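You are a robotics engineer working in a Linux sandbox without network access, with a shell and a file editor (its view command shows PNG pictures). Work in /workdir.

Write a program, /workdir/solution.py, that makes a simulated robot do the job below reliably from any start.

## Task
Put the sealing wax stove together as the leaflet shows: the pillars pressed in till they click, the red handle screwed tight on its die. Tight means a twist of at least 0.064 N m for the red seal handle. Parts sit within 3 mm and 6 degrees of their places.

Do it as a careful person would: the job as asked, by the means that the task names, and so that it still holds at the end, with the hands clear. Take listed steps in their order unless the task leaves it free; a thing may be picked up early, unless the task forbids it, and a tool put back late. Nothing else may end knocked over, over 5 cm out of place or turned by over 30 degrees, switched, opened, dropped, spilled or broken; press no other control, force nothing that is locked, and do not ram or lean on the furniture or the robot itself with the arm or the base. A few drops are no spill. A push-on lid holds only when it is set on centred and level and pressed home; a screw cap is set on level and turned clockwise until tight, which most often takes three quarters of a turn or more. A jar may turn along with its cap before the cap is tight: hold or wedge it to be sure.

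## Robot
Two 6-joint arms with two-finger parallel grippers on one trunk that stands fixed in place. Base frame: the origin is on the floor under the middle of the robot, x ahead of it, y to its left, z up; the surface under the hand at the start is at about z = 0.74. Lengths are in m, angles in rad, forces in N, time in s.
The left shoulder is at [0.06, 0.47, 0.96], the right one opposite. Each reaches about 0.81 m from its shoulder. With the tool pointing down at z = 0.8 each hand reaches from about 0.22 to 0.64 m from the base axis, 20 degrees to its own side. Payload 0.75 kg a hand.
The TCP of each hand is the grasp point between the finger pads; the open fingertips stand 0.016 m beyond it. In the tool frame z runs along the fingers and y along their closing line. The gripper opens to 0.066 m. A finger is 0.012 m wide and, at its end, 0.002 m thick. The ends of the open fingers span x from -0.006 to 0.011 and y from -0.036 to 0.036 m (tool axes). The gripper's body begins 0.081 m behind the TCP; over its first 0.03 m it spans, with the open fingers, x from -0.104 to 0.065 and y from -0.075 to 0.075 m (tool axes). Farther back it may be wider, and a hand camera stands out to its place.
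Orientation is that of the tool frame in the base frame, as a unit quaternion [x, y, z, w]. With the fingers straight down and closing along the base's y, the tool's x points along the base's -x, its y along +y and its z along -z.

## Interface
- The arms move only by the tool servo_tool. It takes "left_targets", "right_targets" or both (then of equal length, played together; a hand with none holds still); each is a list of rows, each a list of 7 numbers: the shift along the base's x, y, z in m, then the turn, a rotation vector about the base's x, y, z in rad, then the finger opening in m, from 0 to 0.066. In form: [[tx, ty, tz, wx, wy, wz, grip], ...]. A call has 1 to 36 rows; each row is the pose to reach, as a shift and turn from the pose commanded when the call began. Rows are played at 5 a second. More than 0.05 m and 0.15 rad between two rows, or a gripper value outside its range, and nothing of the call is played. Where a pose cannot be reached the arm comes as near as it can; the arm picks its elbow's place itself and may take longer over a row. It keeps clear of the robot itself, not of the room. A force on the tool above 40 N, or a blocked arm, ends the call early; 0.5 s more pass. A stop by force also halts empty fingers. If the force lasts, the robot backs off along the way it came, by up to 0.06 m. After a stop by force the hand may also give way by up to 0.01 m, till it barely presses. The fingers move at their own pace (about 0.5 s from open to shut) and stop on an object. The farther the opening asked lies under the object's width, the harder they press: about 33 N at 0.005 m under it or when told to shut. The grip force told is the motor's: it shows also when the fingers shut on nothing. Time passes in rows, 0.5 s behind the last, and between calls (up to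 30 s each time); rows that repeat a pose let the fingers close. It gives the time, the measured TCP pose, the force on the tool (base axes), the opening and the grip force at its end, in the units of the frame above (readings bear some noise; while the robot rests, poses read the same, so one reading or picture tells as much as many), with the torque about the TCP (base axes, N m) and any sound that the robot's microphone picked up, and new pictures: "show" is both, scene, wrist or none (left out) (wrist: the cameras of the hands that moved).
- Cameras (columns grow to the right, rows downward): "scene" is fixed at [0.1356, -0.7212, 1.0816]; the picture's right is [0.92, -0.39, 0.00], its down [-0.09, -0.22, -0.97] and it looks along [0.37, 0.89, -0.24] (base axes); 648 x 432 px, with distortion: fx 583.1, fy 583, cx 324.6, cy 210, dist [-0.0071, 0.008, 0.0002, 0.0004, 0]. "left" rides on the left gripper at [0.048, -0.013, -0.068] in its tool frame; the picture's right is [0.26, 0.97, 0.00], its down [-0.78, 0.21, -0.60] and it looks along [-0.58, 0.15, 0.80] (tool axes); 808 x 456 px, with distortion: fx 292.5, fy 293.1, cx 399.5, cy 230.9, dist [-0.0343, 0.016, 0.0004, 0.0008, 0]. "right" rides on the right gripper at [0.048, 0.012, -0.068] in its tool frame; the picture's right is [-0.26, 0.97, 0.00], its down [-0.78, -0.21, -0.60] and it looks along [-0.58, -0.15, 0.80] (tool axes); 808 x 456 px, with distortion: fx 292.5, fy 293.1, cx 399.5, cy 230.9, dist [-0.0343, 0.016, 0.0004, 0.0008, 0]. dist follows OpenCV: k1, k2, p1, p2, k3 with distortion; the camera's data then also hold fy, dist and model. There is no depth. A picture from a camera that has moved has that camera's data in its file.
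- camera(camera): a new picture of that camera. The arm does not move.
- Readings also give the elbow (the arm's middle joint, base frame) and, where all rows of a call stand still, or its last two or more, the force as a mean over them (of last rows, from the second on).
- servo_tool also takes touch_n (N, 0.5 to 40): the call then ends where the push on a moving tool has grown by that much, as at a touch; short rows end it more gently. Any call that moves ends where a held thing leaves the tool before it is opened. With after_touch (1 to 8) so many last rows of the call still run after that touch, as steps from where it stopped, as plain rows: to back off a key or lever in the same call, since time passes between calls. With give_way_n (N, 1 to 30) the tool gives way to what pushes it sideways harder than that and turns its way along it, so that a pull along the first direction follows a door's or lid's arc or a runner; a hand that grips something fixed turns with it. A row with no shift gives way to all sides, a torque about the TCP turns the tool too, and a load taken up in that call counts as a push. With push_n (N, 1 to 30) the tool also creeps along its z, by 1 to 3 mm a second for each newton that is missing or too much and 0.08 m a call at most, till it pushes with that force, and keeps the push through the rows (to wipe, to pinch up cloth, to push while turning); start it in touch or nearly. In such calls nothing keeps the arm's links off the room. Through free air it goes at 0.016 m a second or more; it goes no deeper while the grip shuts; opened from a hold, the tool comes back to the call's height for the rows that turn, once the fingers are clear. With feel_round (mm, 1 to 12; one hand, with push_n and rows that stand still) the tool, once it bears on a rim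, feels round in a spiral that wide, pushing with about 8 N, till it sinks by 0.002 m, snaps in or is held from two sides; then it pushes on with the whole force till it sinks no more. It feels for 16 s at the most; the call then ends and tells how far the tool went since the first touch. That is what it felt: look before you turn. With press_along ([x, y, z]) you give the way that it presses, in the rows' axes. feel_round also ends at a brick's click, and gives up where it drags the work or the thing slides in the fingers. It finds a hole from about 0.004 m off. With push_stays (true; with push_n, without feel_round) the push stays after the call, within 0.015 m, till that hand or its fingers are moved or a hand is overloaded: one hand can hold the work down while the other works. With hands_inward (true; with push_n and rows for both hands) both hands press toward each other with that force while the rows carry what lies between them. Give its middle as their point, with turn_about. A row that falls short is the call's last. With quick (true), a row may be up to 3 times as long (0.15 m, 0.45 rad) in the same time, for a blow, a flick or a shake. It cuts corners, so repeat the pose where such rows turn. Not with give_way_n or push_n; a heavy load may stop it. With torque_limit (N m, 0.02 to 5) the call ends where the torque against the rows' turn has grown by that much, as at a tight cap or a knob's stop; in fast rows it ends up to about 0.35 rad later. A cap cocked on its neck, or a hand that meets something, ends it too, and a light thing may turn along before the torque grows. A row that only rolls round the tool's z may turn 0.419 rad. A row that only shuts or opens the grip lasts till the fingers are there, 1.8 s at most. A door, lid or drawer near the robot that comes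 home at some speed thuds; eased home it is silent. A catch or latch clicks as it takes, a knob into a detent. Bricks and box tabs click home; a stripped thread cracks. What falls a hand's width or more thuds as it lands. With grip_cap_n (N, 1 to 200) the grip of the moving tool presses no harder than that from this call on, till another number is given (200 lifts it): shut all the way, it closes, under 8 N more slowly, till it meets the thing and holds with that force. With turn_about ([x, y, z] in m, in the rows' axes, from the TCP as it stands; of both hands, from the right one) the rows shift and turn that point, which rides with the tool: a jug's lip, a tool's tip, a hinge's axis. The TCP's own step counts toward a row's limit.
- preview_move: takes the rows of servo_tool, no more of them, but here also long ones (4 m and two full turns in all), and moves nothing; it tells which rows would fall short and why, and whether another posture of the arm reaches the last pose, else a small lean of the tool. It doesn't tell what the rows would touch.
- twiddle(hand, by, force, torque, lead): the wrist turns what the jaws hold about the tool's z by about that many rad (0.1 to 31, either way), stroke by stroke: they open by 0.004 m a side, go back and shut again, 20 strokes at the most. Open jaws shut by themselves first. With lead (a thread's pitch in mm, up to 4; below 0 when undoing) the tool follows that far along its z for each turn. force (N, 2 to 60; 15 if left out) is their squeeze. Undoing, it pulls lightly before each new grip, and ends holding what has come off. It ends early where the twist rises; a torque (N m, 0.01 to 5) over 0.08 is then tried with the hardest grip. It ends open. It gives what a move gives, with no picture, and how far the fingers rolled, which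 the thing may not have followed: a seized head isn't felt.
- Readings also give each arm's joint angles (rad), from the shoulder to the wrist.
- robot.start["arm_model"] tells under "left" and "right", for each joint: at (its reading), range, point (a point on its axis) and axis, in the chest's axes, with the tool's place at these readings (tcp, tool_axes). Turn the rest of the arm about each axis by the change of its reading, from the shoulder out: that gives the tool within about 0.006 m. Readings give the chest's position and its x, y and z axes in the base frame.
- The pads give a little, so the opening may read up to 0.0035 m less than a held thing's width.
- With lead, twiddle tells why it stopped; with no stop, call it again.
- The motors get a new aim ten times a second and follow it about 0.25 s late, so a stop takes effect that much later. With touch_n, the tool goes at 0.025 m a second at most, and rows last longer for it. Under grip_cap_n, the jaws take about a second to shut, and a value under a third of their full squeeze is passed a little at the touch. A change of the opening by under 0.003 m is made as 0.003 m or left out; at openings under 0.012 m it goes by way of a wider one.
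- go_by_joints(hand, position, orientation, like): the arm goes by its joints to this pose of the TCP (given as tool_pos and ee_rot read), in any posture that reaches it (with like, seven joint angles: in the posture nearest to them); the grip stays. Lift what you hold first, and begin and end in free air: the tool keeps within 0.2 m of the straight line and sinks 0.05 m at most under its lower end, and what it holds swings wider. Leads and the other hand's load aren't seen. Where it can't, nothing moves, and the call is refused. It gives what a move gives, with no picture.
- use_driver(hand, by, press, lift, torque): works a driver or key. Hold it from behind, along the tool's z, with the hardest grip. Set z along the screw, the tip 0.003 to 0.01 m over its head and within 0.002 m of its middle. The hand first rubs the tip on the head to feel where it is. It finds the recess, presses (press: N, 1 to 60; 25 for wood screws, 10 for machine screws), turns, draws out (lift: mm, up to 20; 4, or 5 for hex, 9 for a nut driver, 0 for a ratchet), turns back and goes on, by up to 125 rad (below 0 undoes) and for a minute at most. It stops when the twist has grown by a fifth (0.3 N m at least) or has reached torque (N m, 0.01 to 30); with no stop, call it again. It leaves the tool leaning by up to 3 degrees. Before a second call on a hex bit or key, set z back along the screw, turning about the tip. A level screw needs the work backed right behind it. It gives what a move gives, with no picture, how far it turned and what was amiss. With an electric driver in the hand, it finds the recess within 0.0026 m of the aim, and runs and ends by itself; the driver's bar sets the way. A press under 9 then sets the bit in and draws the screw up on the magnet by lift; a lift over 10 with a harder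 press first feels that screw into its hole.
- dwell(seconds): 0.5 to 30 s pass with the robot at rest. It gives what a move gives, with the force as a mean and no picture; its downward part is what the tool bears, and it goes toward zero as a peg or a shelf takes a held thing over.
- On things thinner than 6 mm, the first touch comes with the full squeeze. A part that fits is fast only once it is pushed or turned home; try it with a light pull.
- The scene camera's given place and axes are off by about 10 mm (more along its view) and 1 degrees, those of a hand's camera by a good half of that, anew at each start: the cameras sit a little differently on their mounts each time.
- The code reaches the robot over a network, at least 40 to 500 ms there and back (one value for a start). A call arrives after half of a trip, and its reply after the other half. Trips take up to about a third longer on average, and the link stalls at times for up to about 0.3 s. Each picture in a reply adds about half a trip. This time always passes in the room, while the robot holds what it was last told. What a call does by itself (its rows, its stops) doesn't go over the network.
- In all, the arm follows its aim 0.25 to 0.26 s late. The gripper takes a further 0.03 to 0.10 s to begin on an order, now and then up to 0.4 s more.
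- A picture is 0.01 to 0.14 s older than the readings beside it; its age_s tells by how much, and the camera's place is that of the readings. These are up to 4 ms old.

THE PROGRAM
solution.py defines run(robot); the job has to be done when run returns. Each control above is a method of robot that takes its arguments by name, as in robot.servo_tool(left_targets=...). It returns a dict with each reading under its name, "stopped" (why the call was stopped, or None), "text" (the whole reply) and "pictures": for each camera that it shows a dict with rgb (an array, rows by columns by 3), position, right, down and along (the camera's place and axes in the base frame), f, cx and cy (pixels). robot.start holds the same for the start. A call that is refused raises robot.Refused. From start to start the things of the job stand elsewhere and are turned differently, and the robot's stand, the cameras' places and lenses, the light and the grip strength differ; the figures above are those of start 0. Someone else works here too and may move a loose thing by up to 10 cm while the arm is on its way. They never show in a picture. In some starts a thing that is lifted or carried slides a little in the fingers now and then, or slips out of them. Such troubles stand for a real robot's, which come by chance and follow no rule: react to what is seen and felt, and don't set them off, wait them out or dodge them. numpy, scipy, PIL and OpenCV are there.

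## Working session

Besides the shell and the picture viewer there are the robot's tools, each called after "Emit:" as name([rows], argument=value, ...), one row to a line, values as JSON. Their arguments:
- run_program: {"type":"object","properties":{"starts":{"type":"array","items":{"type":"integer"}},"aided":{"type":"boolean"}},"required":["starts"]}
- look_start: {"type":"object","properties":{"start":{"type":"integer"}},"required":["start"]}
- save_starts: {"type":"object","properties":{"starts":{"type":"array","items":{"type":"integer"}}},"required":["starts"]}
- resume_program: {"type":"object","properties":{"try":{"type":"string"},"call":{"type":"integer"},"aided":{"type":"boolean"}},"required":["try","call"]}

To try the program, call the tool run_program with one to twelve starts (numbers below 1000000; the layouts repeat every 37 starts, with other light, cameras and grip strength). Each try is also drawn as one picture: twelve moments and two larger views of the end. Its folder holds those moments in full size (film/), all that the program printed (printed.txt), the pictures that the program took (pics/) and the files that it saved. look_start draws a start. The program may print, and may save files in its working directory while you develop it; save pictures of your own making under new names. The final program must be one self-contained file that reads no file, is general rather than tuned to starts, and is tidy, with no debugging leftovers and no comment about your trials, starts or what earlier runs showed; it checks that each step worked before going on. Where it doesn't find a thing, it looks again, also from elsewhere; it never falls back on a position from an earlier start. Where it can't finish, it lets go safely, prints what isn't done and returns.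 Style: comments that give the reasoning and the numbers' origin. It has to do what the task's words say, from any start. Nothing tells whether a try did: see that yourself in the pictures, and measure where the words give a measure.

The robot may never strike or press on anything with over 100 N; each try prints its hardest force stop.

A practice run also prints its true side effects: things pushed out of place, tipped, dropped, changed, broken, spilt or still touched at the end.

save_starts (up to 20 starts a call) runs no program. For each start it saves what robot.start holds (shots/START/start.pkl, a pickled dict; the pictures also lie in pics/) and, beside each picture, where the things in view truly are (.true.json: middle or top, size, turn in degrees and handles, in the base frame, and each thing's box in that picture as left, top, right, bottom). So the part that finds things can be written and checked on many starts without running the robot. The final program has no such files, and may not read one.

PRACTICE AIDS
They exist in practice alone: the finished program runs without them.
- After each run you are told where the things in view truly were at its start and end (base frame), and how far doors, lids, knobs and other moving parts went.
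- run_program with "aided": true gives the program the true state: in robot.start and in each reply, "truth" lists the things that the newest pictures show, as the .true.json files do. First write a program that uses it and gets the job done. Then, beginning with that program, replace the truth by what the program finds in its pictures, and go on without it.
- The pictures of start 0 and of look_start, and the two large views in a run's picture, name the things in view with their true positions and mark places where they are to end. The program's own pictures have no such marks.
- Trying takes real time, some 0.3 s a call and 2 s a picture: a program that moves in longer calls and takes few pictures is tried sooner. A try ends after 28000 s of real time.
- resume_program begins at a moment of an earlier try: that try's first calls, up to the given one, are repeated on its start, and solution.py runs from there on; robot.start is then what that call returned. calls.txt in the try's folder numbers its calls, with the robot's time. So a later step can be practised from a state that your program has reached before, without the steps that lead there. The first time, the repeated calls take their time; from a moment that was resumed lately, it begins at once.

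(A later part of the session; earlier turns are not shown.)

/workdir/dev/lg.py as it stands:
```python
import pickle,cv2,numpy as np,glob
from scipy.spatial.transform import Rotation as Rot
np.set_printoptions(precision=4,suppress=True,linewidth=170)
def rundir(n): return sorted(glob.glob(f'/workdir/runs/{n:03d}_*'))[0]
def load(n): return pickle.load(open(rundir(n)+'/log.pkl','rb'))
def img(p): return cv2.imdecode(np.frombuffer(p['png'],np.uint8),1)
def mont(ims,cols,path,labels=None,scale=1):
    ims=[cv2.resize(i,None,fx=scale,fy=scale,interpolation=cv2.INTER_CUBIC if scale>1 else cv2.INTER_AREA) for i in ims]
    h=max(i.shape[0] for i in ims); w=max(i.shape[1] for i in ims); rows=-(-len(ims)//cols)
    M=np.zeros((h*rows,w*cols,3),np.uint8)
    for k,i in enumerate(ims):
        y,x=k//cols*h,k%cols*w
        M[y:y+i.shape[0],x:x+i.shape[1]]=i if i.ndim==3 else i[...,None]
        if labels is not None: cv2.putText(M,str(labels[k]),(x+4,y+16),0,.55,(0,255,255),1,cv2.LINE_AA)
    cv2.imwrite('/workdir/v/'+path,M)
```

View /workdir/v/a.png

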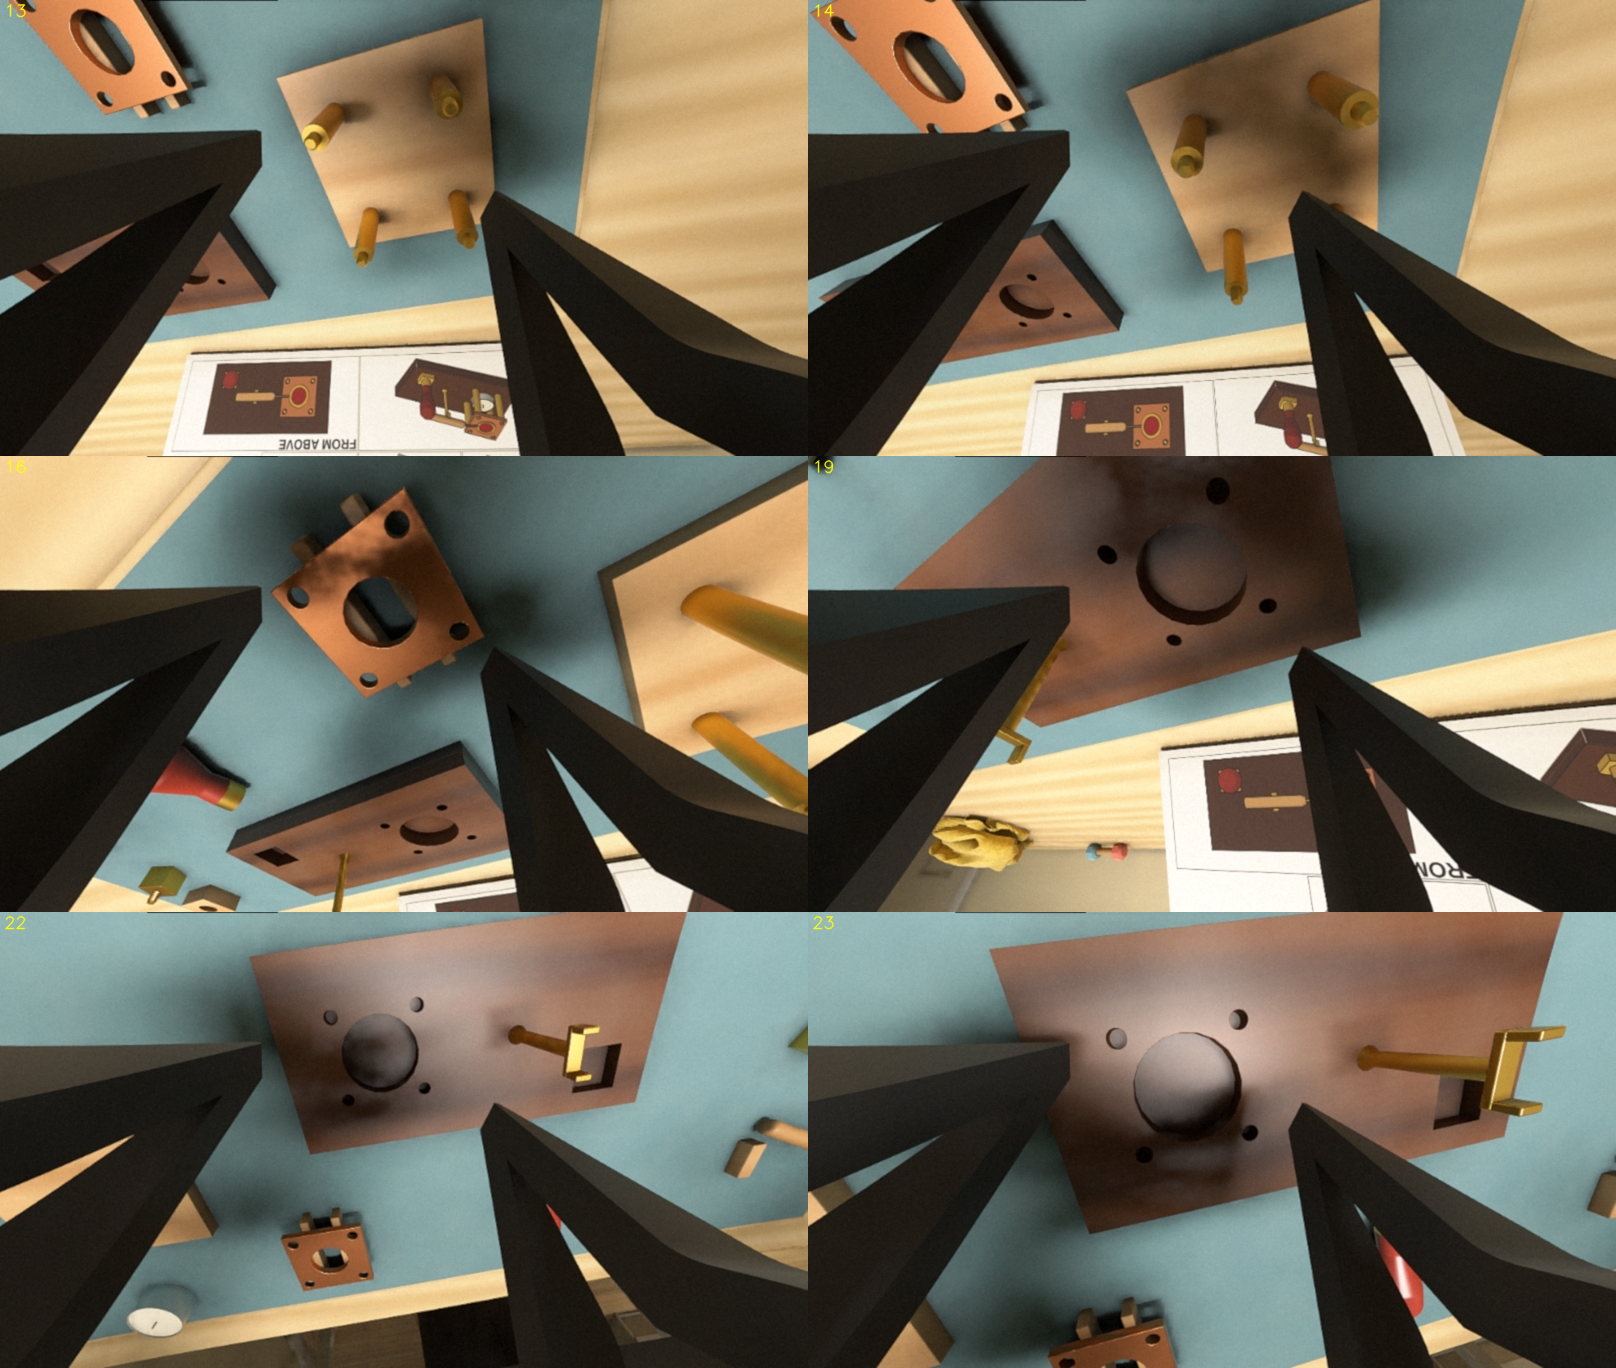

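View /workdir/v/b.png

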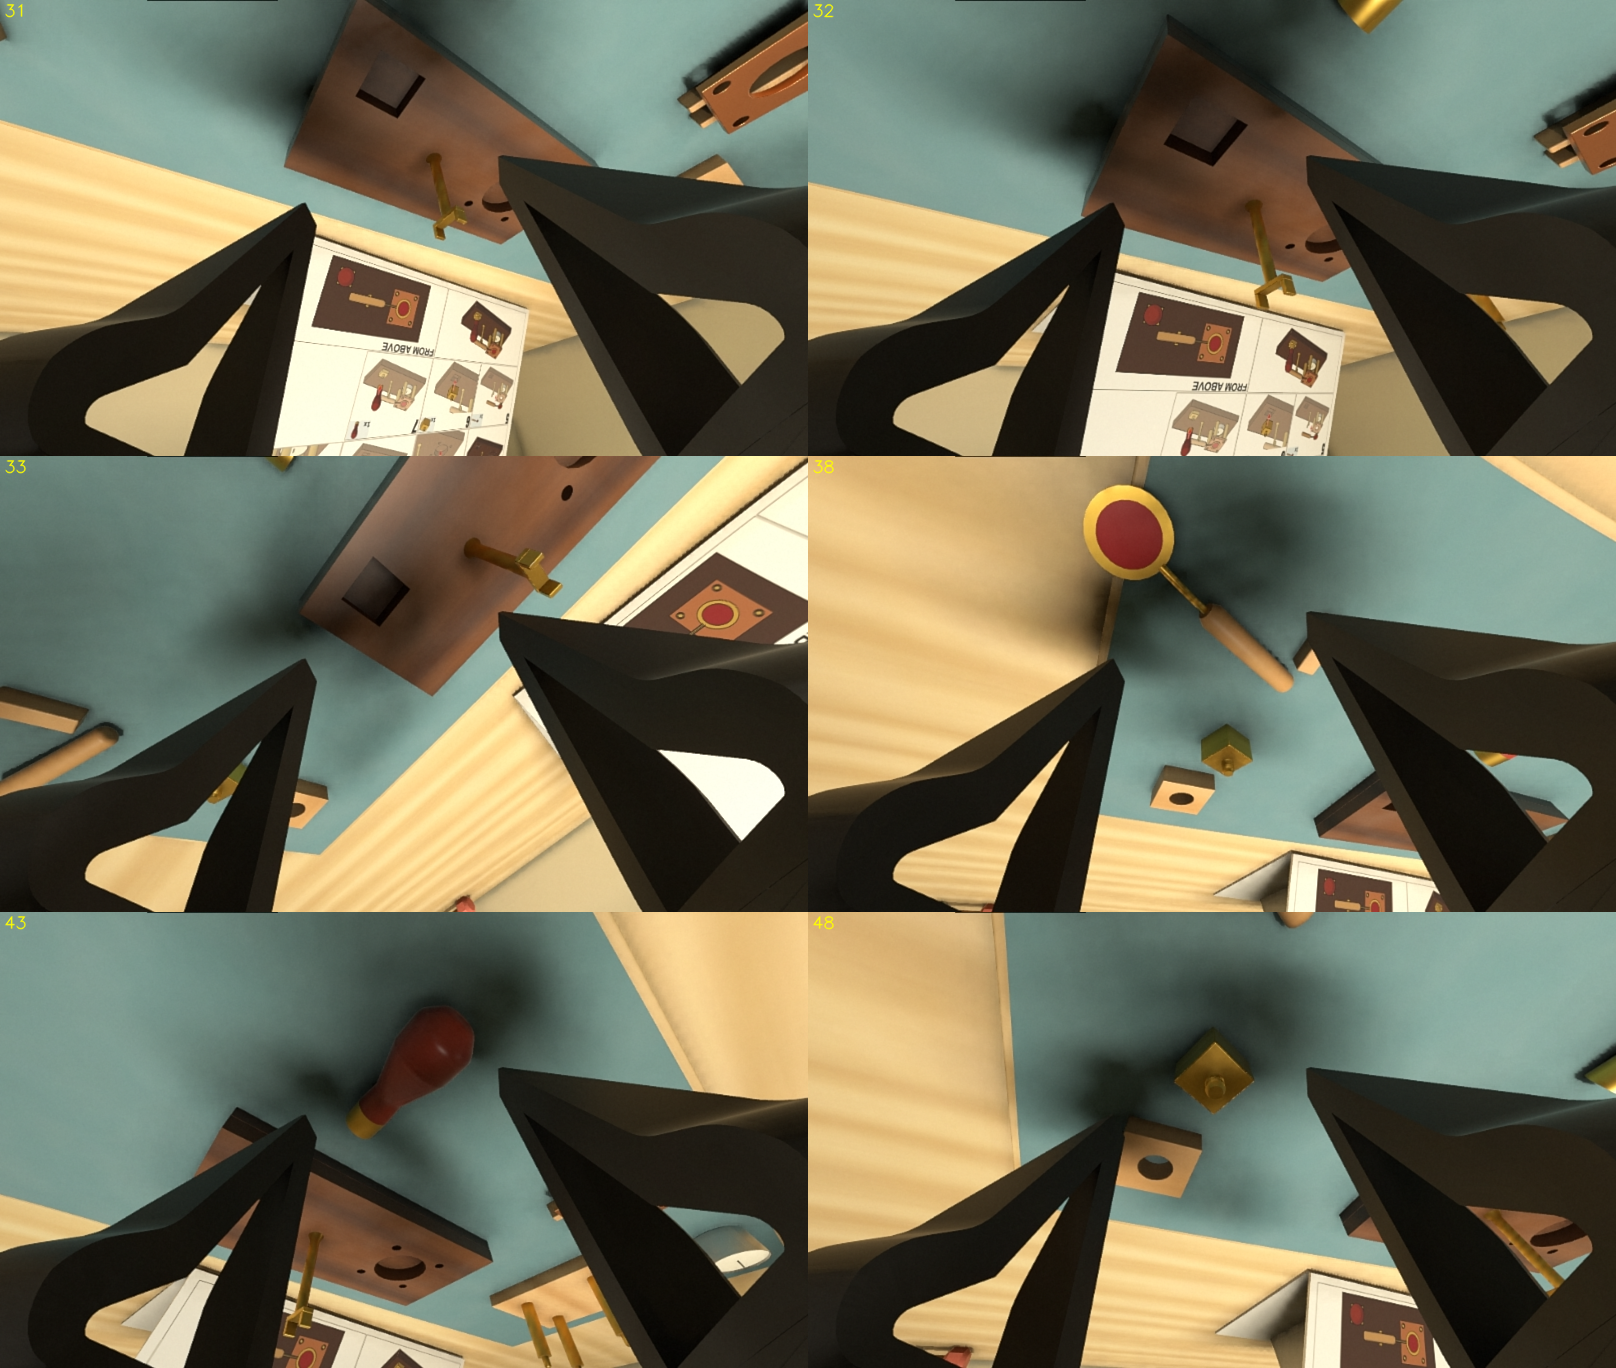

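```bash
cd /workdir/dev; cat > kin0.py <<'E'
import numpy as np
from scipy.spatial.transform import Rotation as Rot
def fk(m,q,full=False):
    R=np.eye(3); t=np.zeros(3); ax=[];pt=[]
    for j in (0,1,3,4,5,6):
        a=np.array(m['axis'][j]); a/=np.linalg.norm(a); p=np.array(m['point'][j])+[0,0,.96]
        ax.append(R@a); pt.append(R@p+t)
        r=Rot.from_rotvec(a*(q[j]-m['at'][j])).as_matrix()
        t=t+R@(p-r@p); R=R@r
    P=R@(np.array(m['tcp'])+[0,0,.96])+t; Q=R@np.array(m['tool_axes']).T
    if full: return P,Q,np.array(ax),np.array(pt)
    return P,Q
def jac(m,q):
    P,Q,ax,pt=fk(m,q,True); return np.vstack([np.cross(ax,P-pt).T,ax.T])
def ik(m,P,Q,q):
    q=np.array(q,float)
    for i in range(30):
        p,R=fk(m,q); e=np.r_[P-p,Rot.from_matrix(Q@R.T).as_rotvec()]
        q[[0,1,3,4,5,6]]+=np.linalg.lstsq(jac(m,q),e,rcond=None)[0]
    return q
E
python3 -c "
from lg import *
from kin0 import *
L=load(4); M=L[0][2]['arm_model']
for h in ('left','right'):
    p,R=fk(M[h],np.zeros(7),True)[:2]; print(h,p,R,*fk(M[h],np.zeros(7),True)[2:],sep='\n')
    P=np.array(L[0][2][h+'_tool_pos']);Q=Rot.from_quat(L[0][2][h+'_ee_rot']).as_matrix(); qp=np.array(L[0][2][h+'_joint angles'])
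    for i,(n,k,o,t) in enumerate(L[11:],11):
        if h+'_targets' not in k: continue
        r=k[h+'_targets'][-1]; P=P+r[:3]; Q=Rot.from_rotvec(r[3:6]).as_matrix()@Q
        q=np.array(o[h+'_joint angles']); qc=ik(M[h],P,Q,q)
        p,R=fk(M[h],q); s=[0,1,3,4,5,6]
        tau=jac(M[h],q).T@np.r_[o[h+'_contact_force'],o[h+'_torque']]
        if h=='left' or i<36: print(i,'q',np.round(q[s],2),'dq',np.round((q-qp)[s],2),'err mrad',np.round((q-qc)[s]*1e3).astype(int),'tau',np.round(tau,1),'fk',np.round((p-o[h+'_tool_pos'])*1e3,1)); qp=q
ims=[img(L[k][2]['pictures']['left'])[100:400,200:600] for k in (1,2,3,4)]+[img(L[k][2]['pictures']['right'])[100:400,200:600] for k in (6,7,8,9)]
mont([(255*(i/255.)**.55).astype(np.uint8) for i in ims],4,'a.png')
"
```

```text
left
[0.1195 0.4699 1.7598]
[[ 1.      0.001  -0.001 ]
 [-0.0009  1.     -0.    ]
 [ 0.0009 -0.      1.    ]]
[[ 0.      0.     -1.    ]
 [ 0.      1.      0.    ]
 [ 0.      1.     -0.    ]
 [ 0.      0.     -1.    ]
 [ 0.0001  1.      0.    ]
 [ 0.0002  0.     -1.    ]]
[[0.06   0.47   0.9119]
 [0.06   0.47   0.96  ]
 [0.1196 0.47   1.26  ]
 [0.1196 0.47   1.46  ]
 [0.1196 0.47   1.56  ]
 [0.1196 0.47   1.6647]]
12 q [ 0.47  0.11  1.8   0.01  1.24 -0.  ] dq [-0.24 -0.02  0.39  0.01 -0.38 -0.71] err mrad [-3 -9 -3 14 10 -2] tau [ 0.1 -1.4 -2.5 -0.1 -0.8 -0. ] fk [-0.   0.3  0.5]
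13 q [ 0.48  0.36  1.73  0.01  1.06 -0.01] dq [ 0.02  0.25 -0.07  0.   -0.18 -0.01] err mrad [ -5 -11  14  14   3 -13] tau [0.3 0.4 3.2 0.2 2.1 0. ] fk [ 0.1 -0.1  0.1]
14 q [ 0.56  0.43  1.73  0.01  0.98 -0.02] dq [ 0.07  0.07 -0.   -0.   -0.07 -0.  ] err mrad [ -5 -13  10  12   0 -15] tau [-0.1 -0.1  1.8 -0.1  1.1 -0. ] fk [ 0.2 -0.1 -0.2]
15 q [ 0.82  0.45  1.62  0.01  1.08 -0.01] dq [ 0.26  0.02 -0.11  0.    0.1   0.  ] err mrad [ -3 -10   5  12  10 -13] tau [ 0.3  1.   3.2  0.1  1.8 -0. ] fk [-0.4  0.   0. ]
16 q [ 0.82  0.55  1.66  0.01  0.93 -0.01] dq [ 0.    0.11  0.04  0.   -0.16  0.  ] err mrad [ -3 -13   3  12   7 -13] tau [ 0.2 -2.  -1.7  0.1 -0.3 -0. ] fk [ 0.1  0.1 -0. ]
17 q [ 0.73  0.7   1.06  0.01  1.22 -0.  ] dq [-0.09  0.14 -0.6  -0.    0.29  0.01] err mrad [  1 -11  23   9  -5  -4] tau [-0.3  1.5  4.6 -0.1  3.3  0. ] fk [-0.4 -0.4 -0.1]
18 q [ 0.72  0.77  1.1   0.01  1.01 -0.01] dq [-0.01  0.07  0.04  0.   -0.21 -0.  ] err mrad [ -3 -10  12   9  -2  -9] tau [ 0.3 -2.7 -2.1  0.  -0.6 -0. ] fk [-0.4  0.4  0.2]
19 q [ 0.72  0.82  1.14  0.01  0.91 -0.01] dq [ 0.    0.05  0.04  0.   -0.1  -0.  ] err mrad [ -3 -14  19  10  -7 -13] tau [ 0.3 -2.7 -2.  -0.  -0.5 -0. ] fk [ 0.2 -0.4 -0.1]
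20 q [ 0.72  0.79  1.1   0.01  1.03 -0.01] dq [ 0.   -0.03 -0.04  0.    0.12  0.  ] err mrad [ -3  25  23  10  -7 -13] tau [-0.5  3.4  1.5 -0.1 -0.2  0. ] fk [-0.3  0.2 -0.5]
21 q [ 0.72  0.79  1.06  0.02  1.07 -1.4 ] dq [ 0.   -0.   -0.04  0.01  0.04 -1.39] err mrad [ -4  22 -12  18  37  -8] tau [0.5 2.  3.1 0.1 1.7 0.1] fk [-0.6  0.6 -0.4]
22 q [ 0.72  0.79  1.05 -0.01  1.08 -2.79] dq [ 0.    0.   -0.02 -0.03  0.01 -1.38] err mrad [ -1  23 -28  -9  50   6] tau [0.3 0.1 0.5 0.2 0.5 0.1] fk [0.2 0.4 0.2]
23 q [ 0.72  0.76  1.32 -0.01  0.68 -2.79] dq [ 0.   -0.03  0.27 -0.   -0.4   0.  ] err mrad [  1  36 -22  -9  47   7] tau [ 0.1  1.2 -3.5 -0.1 -2.5 -0.1] fk [-0.6 -0.3 -0.4]
24 q [ 0.78  0.74  1.18 -0.02  0.76 -2.78] dq [ 0.06 -0.02 -0.15 -0.01  0.08  0.01] err mrad [  5  32  -3 -15  39  14] tau [ 0.   2.8  0.1  0.1 -0.7  0. ] fk [0.7 0.4 1. ]
25 q [ 0.78  0.74  1.16  0.02  0.77 -1.43] dq [-0.01 -0.   -0.01  0.04  0.    1.35] err mrad [ -5  30 -17  25  40 -32] tau [ 0.3  0.5 -1.6  0.1 -1.2  0. ] fk [ 0.1 -0.1  0.2]
26 q [ 0.78  0.74  1.19  0.02  0.73 -0.03] dq [ 0.   -0.    0.03 -0.   -0.04  1.4 ] err mrad [ -5  26   8  23   4 -29] tau [-0.2  3.3  1.1 -0.1 -0.3 -0. ] fk [-0.1  0.1  0.1]
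27 q [ 0.78  0.74  1.2  -0.02  0.72  1.42] dq [ 0.01 -0.01  0.01 -0.05 -0.01  1.45] err mrad [  2  22  17 -25  -6  25] tau [-0.3  1.4 -2.3  0.  -2.   0.1] fk [-0.1  0.2 -0.3]
28 q [ 0.74  0.64  1.17 -0.44  0.9   0.83] dq [-0.04 -0.1  -0.02 -0.42  0.18 -0.59] err mrad [  2  21  23  -2 -17   4] tau [ 0.6  0.5 -3.5 -0.2 -2.8  0.1] fk [-0.  -0.2 -0.2]
29 q [ 0.62 -0.18  1.97  0.01  1.36 -0.  ] dq [-0.12 -0.82  0.8   0.46  0.46 -0.83] err mrad [  2   9 -15  10   9  -1] tau [ 0.1  0.  -3.1  0.  -2.3  0. ] fk [0.3 0.2 0.2]
54 q [ 0.6   0.09  2.11  0.02  0.93 -0.02] dq [-0.02  0.27  0.14  0.01 -0.43 -0.01] err mrad [ -4 -22   4  16   9 -15] tau [ 0.2 -1.2 -0.9  0.   0.2 -0. ] fk [ 0.2  0.  -0.3]
55 q [ 0.6   0.23  2.17  0.02  0.73 -0.02] dq [ 0.    0.14  0.06  0.   -0.2  -0.  ] err mrad [ -4 -27   5  17   9 -18] tau [-0.1 -1.7 -1.4 -0.1 -0.1 -0. ] fk [0.5 0.1 0.2]
56 q [ 0.59  0.05  2.08  0.02  1.03 -0.02] dq [-0.   -0.18 -0.09  0.    0.3   0.  ] err mrad [ -6  -1  17  17   3 -18] tau [-0.   2.   1.2  0.  -0.5 -0. ] fk [ 0.1  0.3 -0.1]
right
[ 0.1194 -0.47    1.7598]
[[ 1.     -0.0008 -0.0009]
 [ 0.0008  1.      0.    ]
 [ 0.0008 -0.0001  1.    ]]
[[ 0.      0.      1.    ]
 [-0.0001  1.      0.    ]
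 [-0.0001  1.      0.    ]
 [ 0.      0.0001  1.    ]
 [-0.      1.     -0.    ]
 [-0.0001  0.      1.    ]]
[[ 0.06   -0.47    0.912 ]
 [ 0.06   -0.47    0.96  ]
 [ 0.1195 -0.47    1.26  ]
 [ 0.1196 -0.47    1.46  ]
 [ 0.1196 -0.4699  1.56  ]
 [ 0.1196 -0.47    1.6648]]
11 q [ 0.74 -0.08  1.86  0.02  1.38  0.23] dq [-0.24 -0.69  1.04  0.01 -0.35 -0.73] err mrad [ -5   5 -17  16  23  -9] tau [-0.  -0.1 -3.5 -0.1 -2.  -0. ] fk [-0.2  0.2  0.1]
30 q [ 0.79  0.62  1.13  0.02  1.23 -0.01] dq [ 0.06  0.7  -0.73  0.01 -0.15 -0.24] err mrad [-11 -14  21  21   2 -11] tau [-0.4  1.4  4.6 -0.3  3.4 -0. ] fk [ 0.  -0.1  0.5]
31 q [ 0.79  0.74  1.16  0.03  0.89 -0.02] dq [-0.    0.12  0.03  0.   -0.34 -0.01] err mrad [ -5 -19  13  26   8 -23] tau [ 0.3 -2.  -1.3  0.  -0.2 -0. ] fk [0.1 0.1 0. ]
32 q [ 0.79  0.8   1.19  0.03  0.81 -0.03] dq [ 0.    0.06  0.03  0.   -0.09 -0.  ] err mrad [ -5 -19   8  28   9 -27] tau [ 0.1 -2.1 -1.3 -0.1 -0.2 -0.1] fk [0.2 0.3 0.7]
33 q [ 0.8   0.76  1.17 -0.01  0.9   1.4 ] dq [ 0.01 -0.04 -0.02 -0.04  0.09  1.43] err mrad [  2  13  32 -11 -13   5] tau [-0.4  2.9  0.5 -0.1 -0.6 -0. ] fk [-0.1  0.5  0.1]
34 q [ 0.8   0.76  1.14 -0.03  0.94  2.81] dq [ 0.01 -0.   -0.03 -0.02  0.04  1.41] err mrad [  8  11  -2 -30  33  22] tau [0.2 2.6 2.6 0.1 1.  0. ] fk [-0.7  0.5  0.5]
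35 q [ 0.79  0.75  1.16  0.02  0.91 -0.02] dq [-0.01 -0.    0.02  0.05 -0.03 -2.83] err mrad [ -3   8  22  24   3 -16] tau [ 0.   3.4  3.1 -0.   1.1 -0. ] fk [-0.1  0.4 -0.1]
```

View /workdir/v/a.png

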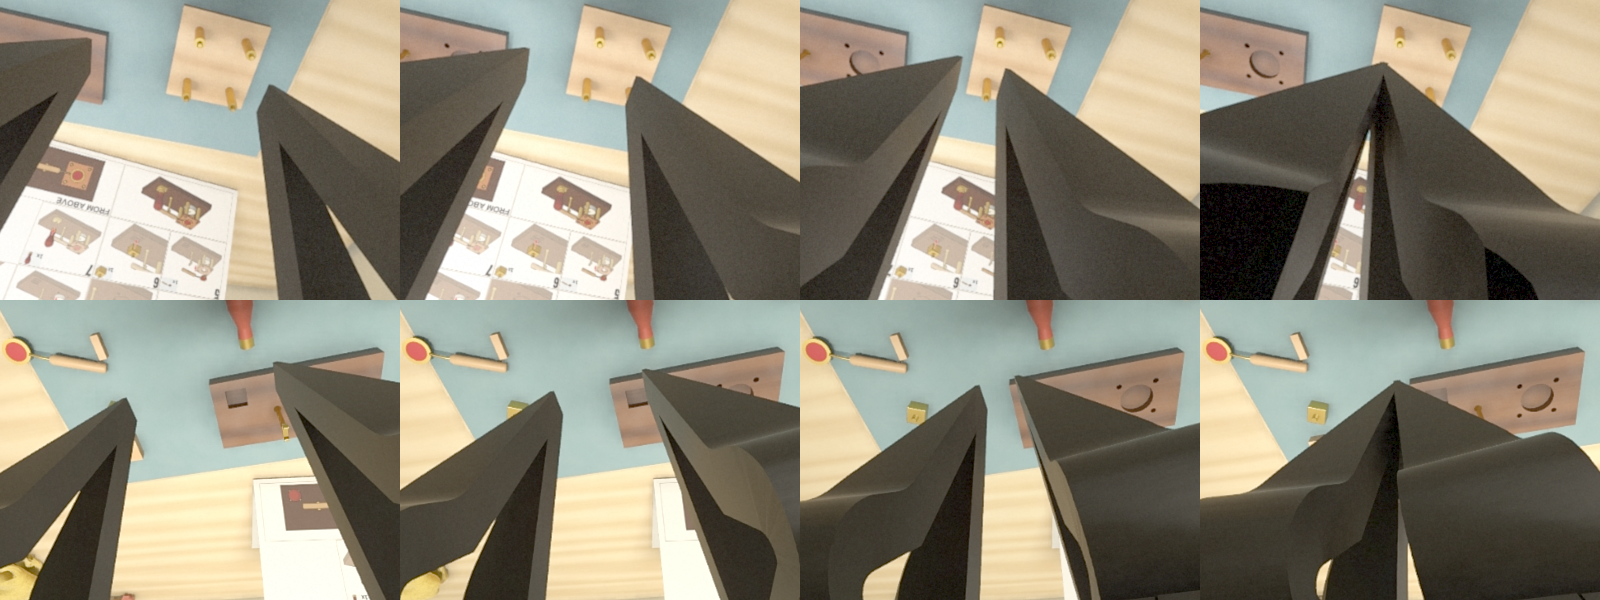

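```bash
cd /workdir/dev; cat > m_geo.py <<'E'
import cv2
import numpy as np
from scipy.spatial.transform import Rotation

MM = 1e-3
DEG = np.pi / 180
EX, EY, EZ = np.eye(3)


# ------------------------------------------------------------------ poses
# A pose is a 4x4 matrix.  A small change of pose is six numbers: a shift,
# then a rotation vector about a stated pivot, both in the outer frame.

def unit(v):
    v = np.asarray(v, float)
    return v / np.maximum(np.linalg.norm(v, axis=-1, keepdims=True), 1e-12)


def norm(v):
    return float(np.linalg.norm(v))


def rot(vec):
    return cv2.Rodrigues(np.asarray(vec, float))[0]


def rotvec(R):
    return Rotation.from_matrix(R[:3, :3]).as_rotvec()


def pose(p=(0, 0, 0), R=None):
    T = np.eye(4)
    T[:3, 3] = p
    if R is not None:
        T[:3, :3] = R
    return T


def inv(T):
    return pose(-T[:3, :3].T @ T[:3, 3], T[:3, :3].T)


def apply(T, X):
    return np.asarray(X, float) @ T[:3, :3].T + T[:3, 3]


def shifted(T, d):
    return pose(T[:3, 3] + d, T[:3, :3])


def nudged(T, d, pivot=None):
    """T shifted by d[:3] and turned by d[3:] about the pivot (its own origin)."""
    pivot = T[:3, 3] if pivot is None else pivot
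    R = rot(d[3:])
    return pose(pivot + d[:3] + R @ (T[:3, 3] - pivot), R @ T[:3, :3])


def change(A, B, pivot=None):
    """The six numbers d for which nudged(A, d, pivot) is B."""
    pivot = A[:3, 3] if pivot is None else pivot
    D = B @ inv(A)
    return np.r_[apply(D, pivot) - pivot, rotvec(D)]


def angle(a, b):
    return float(np.arccos(np.clip(unit(a) @ unit(b), -1, 1)))


def turn_onto(a, b):
    """The smallest rotation that takes direction a to direction b."""
    axis = np.cross(a, b)
    if norm(axis) < 1e-9:
        axis = np.cross(a, EX if abs(unit(a)[0]) < 0.9 else EY)
    return rot(unit(axis) * angle(a, b))


def wrap(a, period=2 * np.pi):
    return (a + period / 2) % period - period / 2


# ----------------------------------------------------------------- solids
# Each solid tells its edges as seen from an eye (points and tangents), which
# sight lines it blocks, and how far points are from it.

def along_line(a, b, step):
    n = max(2, int(norm(b - a) / step))
    t = (np.arange(n) + 0.5)[:, None] / n
    return a + t * (b - a), np.tile(unit(b - a), (n, 1))


def round_circle(centre, r, step):
    n = int(np.clip(2 * np.pi * r / step, 12, 90))
    a = (np.arange(n) + 0.5) * 2 * np.pi / n
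    out = np.c_[np.cos(a), np.sin(a), np.zeros(n)]
    return centre + r * out, np.cross(EZ, out), out


def joined(pieces):
    pieces = [p for p in pieces if len(p[0])]
    if not pieces:
        return np.zeros((0, 3)), np.zeros((0, 3))
    return np.vstack([p[0] for p in pieces]), np.vstack([p[1] for p in pieces])


class Box:
    """A cuboid given by its spans along x, y and z, in mm."""

    def __init__(self, x, y, z, foot=True):
        self.lo, self.hi = np.array([x, y, z], float).T * MM
        self.foot = foot

    def edges(self, eye, step):
        ends = (self.lo, self.hi)
        faces = (eye < self.lo, eye > self.hi)
        pieces = []
        for k in range(3):
            i, j = (k + 1) % 3, (k + 2) % 3
            for si in (0, 1):
                for sj in (0, 1):
                    a = self.lo.copy()
                    a[i], a[j] = ends[si][i], ends[sj][j]
                    on_foot = k != 2 and a[2] == self.lo[2]
                    if (faces[si][i] or faces[sj][j]) and (self.foot or not on_foot):
                        b = a.copy()
                        b[k] = self.hi[k]
                        pieces.append(along_line(a, b, step))
        return joined(pieces)

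    def blocks(self, eye, X, grow):
        d = X - eye
        d[np.abs(d) < 1e-9] = 1e-9
        a, b = (self.lo - grow - eye) / d, (self.hi + grow - eye) / d
        near, far = np.minimum(a, b).max(1), np.maximum(a, b).min(1)
        return (near < far) & (near < 1) & (far > 0)

    def distance(self, X):
        d = np.maximum(self.lo - X, X - self.hi)
        return np.linalg.norm(np.maximum(d, 0), axis=-1) + np.minimum(d.max(-1), 0)


class Lathe:
    """A solid turned about z: rows of (height, radius) in mm, from the foot up.

    rims lists the rows whose circle shows as an edge; the outline always does.
    """

    def __init__(self, profile, rims=None, at=(0, 0)):
        self.z, self.r = np.array(profile, float).T * MM
        self.rims = (0, len(profile) - 1) if rims is None else rims
        self.at = np.array([*at, 0.0]) * MM

    def edges(self, eye, step):
        eye = eye - self.at
        z, r = self.z, self.r
        away, bearing = max(np.hypot(*eye[:2]), 1e-6), np.arctan2(eye[1], eye[0])
        slope = np.diff(r) / np.diff(z)
        pieces = []
        for k, s in enumerate(slope):
            # The sight line grazes a cone where the surface normal is square to it.
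            c = (r[k] + s * (eye[2] - z[k])) / away
            if abs(c) < 1:
                for a in bearing + np.array([-1, 1]) * np.arccos(c):
                    out = np.array([np.cos(a), np.sin(a), 0])
                    pieces.append(along_line(r[k] * out + z[k] * EZ,
                                             r[k + 1] * out + z[k + 1] * EZ, step))
        for k in range(len(z)):
            X, T, out = round_circle(z[k] * EZ, r[k], step)
            sight = eye - X
            below = sight[:, 2] < 0 if k == 0 else ((out - slope[k - 1] * EZ) * sight).sum(1) > 0
            above = sight[:, 2] > 0 if k == len(z) - 1 else ((out - slope[k] * EZ) * sight).sum(1) > 0
            seen = below | above if k in self.rims else below != above
            pieces.append((X[seen], T[seen]))
        X, T = joined(pieces)
        return X + self.at, T

    def blocks(self, eye, X, grow):
        eye, X = eye - self.at, X - self.at
        d = X - eye
        d[np.abs(d) < 1e-9] = 1e-9
        z = self.z.copy()
        z[0] -= grow
        z[-1] += grow
        hit = np.zeros(len(X), bool)
        for k in range(len(z) - 1):
            s = (self.r[k + 1] - self.r[k]) / (self.z[k + 1] - self.z[k])
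            a, b = (z[k] - eye[2]) / d[:, 2], (z[k + 1] - eye[2]) / d[:, 2]
            near, far = np.maximum(np.minimum(a, b), 0), np.minimum(np.maximum(a, b), 1)
            # Radius squared of the sight line less the cone's: a parabola in t.
            r0, r1 = self.r[k] + grow + s * (eye[2] - self.z[k]), s * d[:, 2]
            A = (d[:, :2] ** 2).sum(1) - r1 ** 2
            B = d[:, :2] @ eye[:2] - r0 * r1
            C = eye[:2] @ eye[:2] - r0 ** 2
            low = np.minimum(np.maximum(-B / np.maximum(A, 1e-12), near), far)
            for t in (near, far, low):
                hit |= (near < far) & (A * t * t + 2 * B * t + C < 0)
        return hit

    def distance(self, X):
        X = X - self.at
        side = np.hypot(X[..., 0], X[..., 1]) - np.interp(X[..., 2], self.z, self.r)
        end = np.maximum(self.z[0] - X[..., 2], X[..., 2] - self.z[-1])
        return np.hypot(np.maximum(side, 0), np.maximum(end, 0)) + np.minimum(np.maximum(side, end), 0)


class Mark:
    """The rim of a hole in a level face (mm): an edge with no bulk of its own."""

    def __init__(self, x, y, z, radius, square=False, facing=1):
        self.centre, self.radius = np.array([x, y, z], float) * MM, radius * MM
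        self.square, self.facing = square, facing

    def edges(self, eye, step):
        if (eye[2] - self.centre[2]) * self.facing < 0:
            return joined([])
        if not self.square:
            return round_circle(self.centre, self.radius, step / 2)[:2]
        c = self.centre + self.radius * np.array([[1, 1, 0], [-1, 1, 0], [-1, -1, 0], [1, -1, 0]])
        return joined([along_line(c[k - 1], c[k], step / 2) for k in range(4)])

    def blocks(self, eye, X, grow):
        return np.zeros(len(X), bool)

    def distance(self, X):
        return np.full(X.shape[:-1], 1.0)


class Body:
    """Solids that move together, with their pose in the work frame."""

    def __init__(self, name, solids, T=None):
        self.name, self.solids = name, solids
        self.T = np.eye(4) if T is None else T

    def edges(self, eye, step):
        """Edge points and tangents, in its own frame, that it does not hide itself."""
        eye = apply(inv(self.T), eye)
        X, T = joined([s.edges(eye, step) for s in self.solids])
        seen = np.ones(len(X), bool)
        for s in self.solids:
            # Shrunk a little, so that a solid does not hide its own surface.
            seen &= ~s.blocks(eye, X, -0.15 * MM)
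        return X[seen], T[seen]

    def blocks(self, eye, X, grow=-0.15 * MM):
        back = inv(self.T)
        eye, X = apply(back, eye), apply(back, X)
        return np.any([s.blocks(eye, X, grow) for s in self.solids], axis=0)

    def distance(self, X):
        X = apply(inv(self.T), X)
        return np.min([s.distance(X) for s in self.solids], axis=0)
E
cat > m_view.py <<'E'
from m_geo import *
# --------------------------------------------------------------- pictures

class View:
    """One picture with its lens and, in T, the camera's pose (x right, y down)."""

    def __init__(self, picture):
        self.rgb = np.asarray(picture["rgb"]).astype(np.float32)
        self.smooth = cv2.GaussianBlur(self.rgb, (0, 0), 0.6)
        self.height, self.width = self.rgb.shape[:2]
        self.focal = np.array([picture["f"], picture.get("fy", picture["f"])])
        self.middle = np.array([picture["cx"], picture["cy"]])
        self.dist = np.array(picture.get("dist", np.zeros(5)), float)
        axes = np.c_[picture["right"], picture["down"], picture["along"]]
        self.told = pose(picture["position"], Rotation.from_matrix(axes).as_matrix())
        self.T = self.told.copy()
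        self.hidden = np.zeros((self.height, self.width), bool)

    @property
    def eye(self):
        return self.T[:3, 3]

    def pixels(self, C):
        """Pixels of points given in the camera's own frame."""
        z = np.maximum(C[..., 2], 1e-4)
        x, y = np.clip(C[..., 0] / z, -3, 3), np.clip(C[..., 1] / z, -3, 3)
        k1, k2, p1, p2, k3 = self.dist
        s = x * x + y * y
        k = 1 + s * (k1 + s * (k2 + s * k3))
        u = x * k + 2 * p1 * x * y + p2 * (s + 2 * x * x)
        v = y * k + 2 * p2 * x * y + p1 * (s + 2 * y * y)
        return np.stack([u, v], -1) * self.focal + self.middle

    def project(self, X):
        return self.pixels(apply(inv(self.T), X))

    def rays(self, uv):
        """Unit sight lines through these pixels, in the work frame."""
        uv = np.asarray(uv, float)
        xy = (uv - self.middle) / self.focal
        one = np.ones_like(xy[..., :1])
        for _ in range(8):
            xy = xy + (uv - self.pixels(np.concatenate([xy, one], -1))) / self.focal * 0.9
        return unit(np.concatenate([xy, one], -1)) @ self.T[:3, :3].T

    def on_level(self, uv, z):
        d = self.rays(uv)
        return self.eye + d * ((z - self.eye[2]) / np.minimum(d[..., 2], -1e-3))[..., None]

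    def shows(self, uv, margin=4):
        """Which pixels lie in the picture and off the hand's own fingers."""
        ok = ((uv > margin) & (uv < np.array([self.width, self.height]) - 1 - margin)).all(-1)
        at = np.where(ok[..., None], uv, 0).round().astype(int)
        return ok & ~self.hidden[at[..., 1], at[..., 0]]

    def colours(self, uv):
        uv = uv.astype(np.float32)
        return cv2.remap(self.smooth, uv[..., 0], uv[..., 1], cv2.INTER_LINEAR,
                         borderMode=cv2.BORDER_REPLICATE)

    def edges_across(self, uv, normal, reach, keep=3):
        """Offsets (px) and strengths of the best few edges on each normal."""
        s = np.arange(-reach - 2, reach + 2.01, 0.5)
        line = uv[:, None] + s[None, :, None] * normal[:, None]
        side = np.c_[-normal[:, 1], normal[:, 0]][:, None]
        profile = sum(self.colours(line + t * side) for t in (-1.5, -0.5, 0.5, 1.5)) / 4
        # Steps count against the brightness around them, so shadow hides little.
        step = np.linalg.norm(profile[:, 4:] - profile[:, :-4], axis=2)
        level = 25 + (profile[:, 4:] + profile[:, :-4]).mean(2) / 2
        left, mid, right = step[:, :-2], step[:, 1:-1], step[:, 2:]
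        peak = np.where((mid >= left) & (mid > right), mid / level[:, 1:-1], 0)
        best = np.argsort(-peak, axis=1)[:, :keep]
        left, mid, right, peak = (np.take_along_axis(a, best, 1) for a in (left, mid, right, peak))
        fine = 0.25 * (left - right) / np.minimum(left - 2 * mid + right, -1e-6)
        return s[3:-3][best] + np.clip(fine, -0.25, 0.25), peak
E
cat > g1.py <<'E'
from lg import *
from m_view import *
L=load(4)
def view(L,k,h):
    p=dict(L[k][2]['pictures'][h]); p['rgb']=img(p)[:,:,::-1]; return View(p)
if __name__=='__main__':
    v=view(L,22,'left')
    from scipy.optimize import least_squares
    uv=np.array([[250,44],[310,241],[636,190],[330,105],[416,92],[348,188],[424,176],[380,140]],float)
    def f(x):
        v.T=nudged(v.told,x[:6]); a,c=x[6:8]
        X=np.array([[.555,.13],[.455,.13],[.455,-.07],[.505+a,c+a],[.505+a,c-a],[.505-a,c+a],[.505-a,c-a],[.505,c]]); X=np.c_[X,np.full(8,.765)]
        return (v.project(X)-uv).ravel()
    s=least_squares(f,[0]*6+[.021,.08]); print(s.x,s.fun); f(s.x)
    print(v.on_level(np.array([[622,132],[613,174],[573,180],[517,122],[342,140],[418,140]]),.765)-[.505,.03,0])
    print(v.on_level(np.array([[726,258],[745,266],[765,235],[746,229]]),.759)-[.505,.03,0])
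    print(v.on_level(np.array([[282,323],[300,378],[373,366],[365,314]]),.764)-[.505,.03,0])
E
python3 g1.py
```

```text
[-0.0074 -0.0073 -0.0084  0.0284  0.0085 -0.0093  0.0211  0.0802] [ 0.0861  0.1013 -0.0729  0.2231  0.0097 -0.0252 -0.0473 -0.5652  0.1066 -0.382  -0.1183 -0.8412  0.0383 -0.6047 -0.0323  2.0773]
[[-0.0134 -0.0828  0.765 ]
 [-0.0373 -0.0826  0.765 ]
 [-0.0372 -0.058   0.765 ]
 [-0.     -0.0223  0.765 ]
 [ 0.0039  0.0691  0.765 ]
 [-0.0018  0.0305  0.765 ]]
[[-0.1208 -0.1928  0.759 ]
 [-0.1317 -0.2119  0.759 ]
 [-0.105  -0.2147  0.759 ]
 [-0.0971 -0.1976  0.759 ]]
[[-0.1089  0.1357  0.764 ]
 [-0.1663  0.14    0.764 ]
 [-0.166   0.0824  0.764 ]
 [-0.1126  0.0787  0.764 ]]
```

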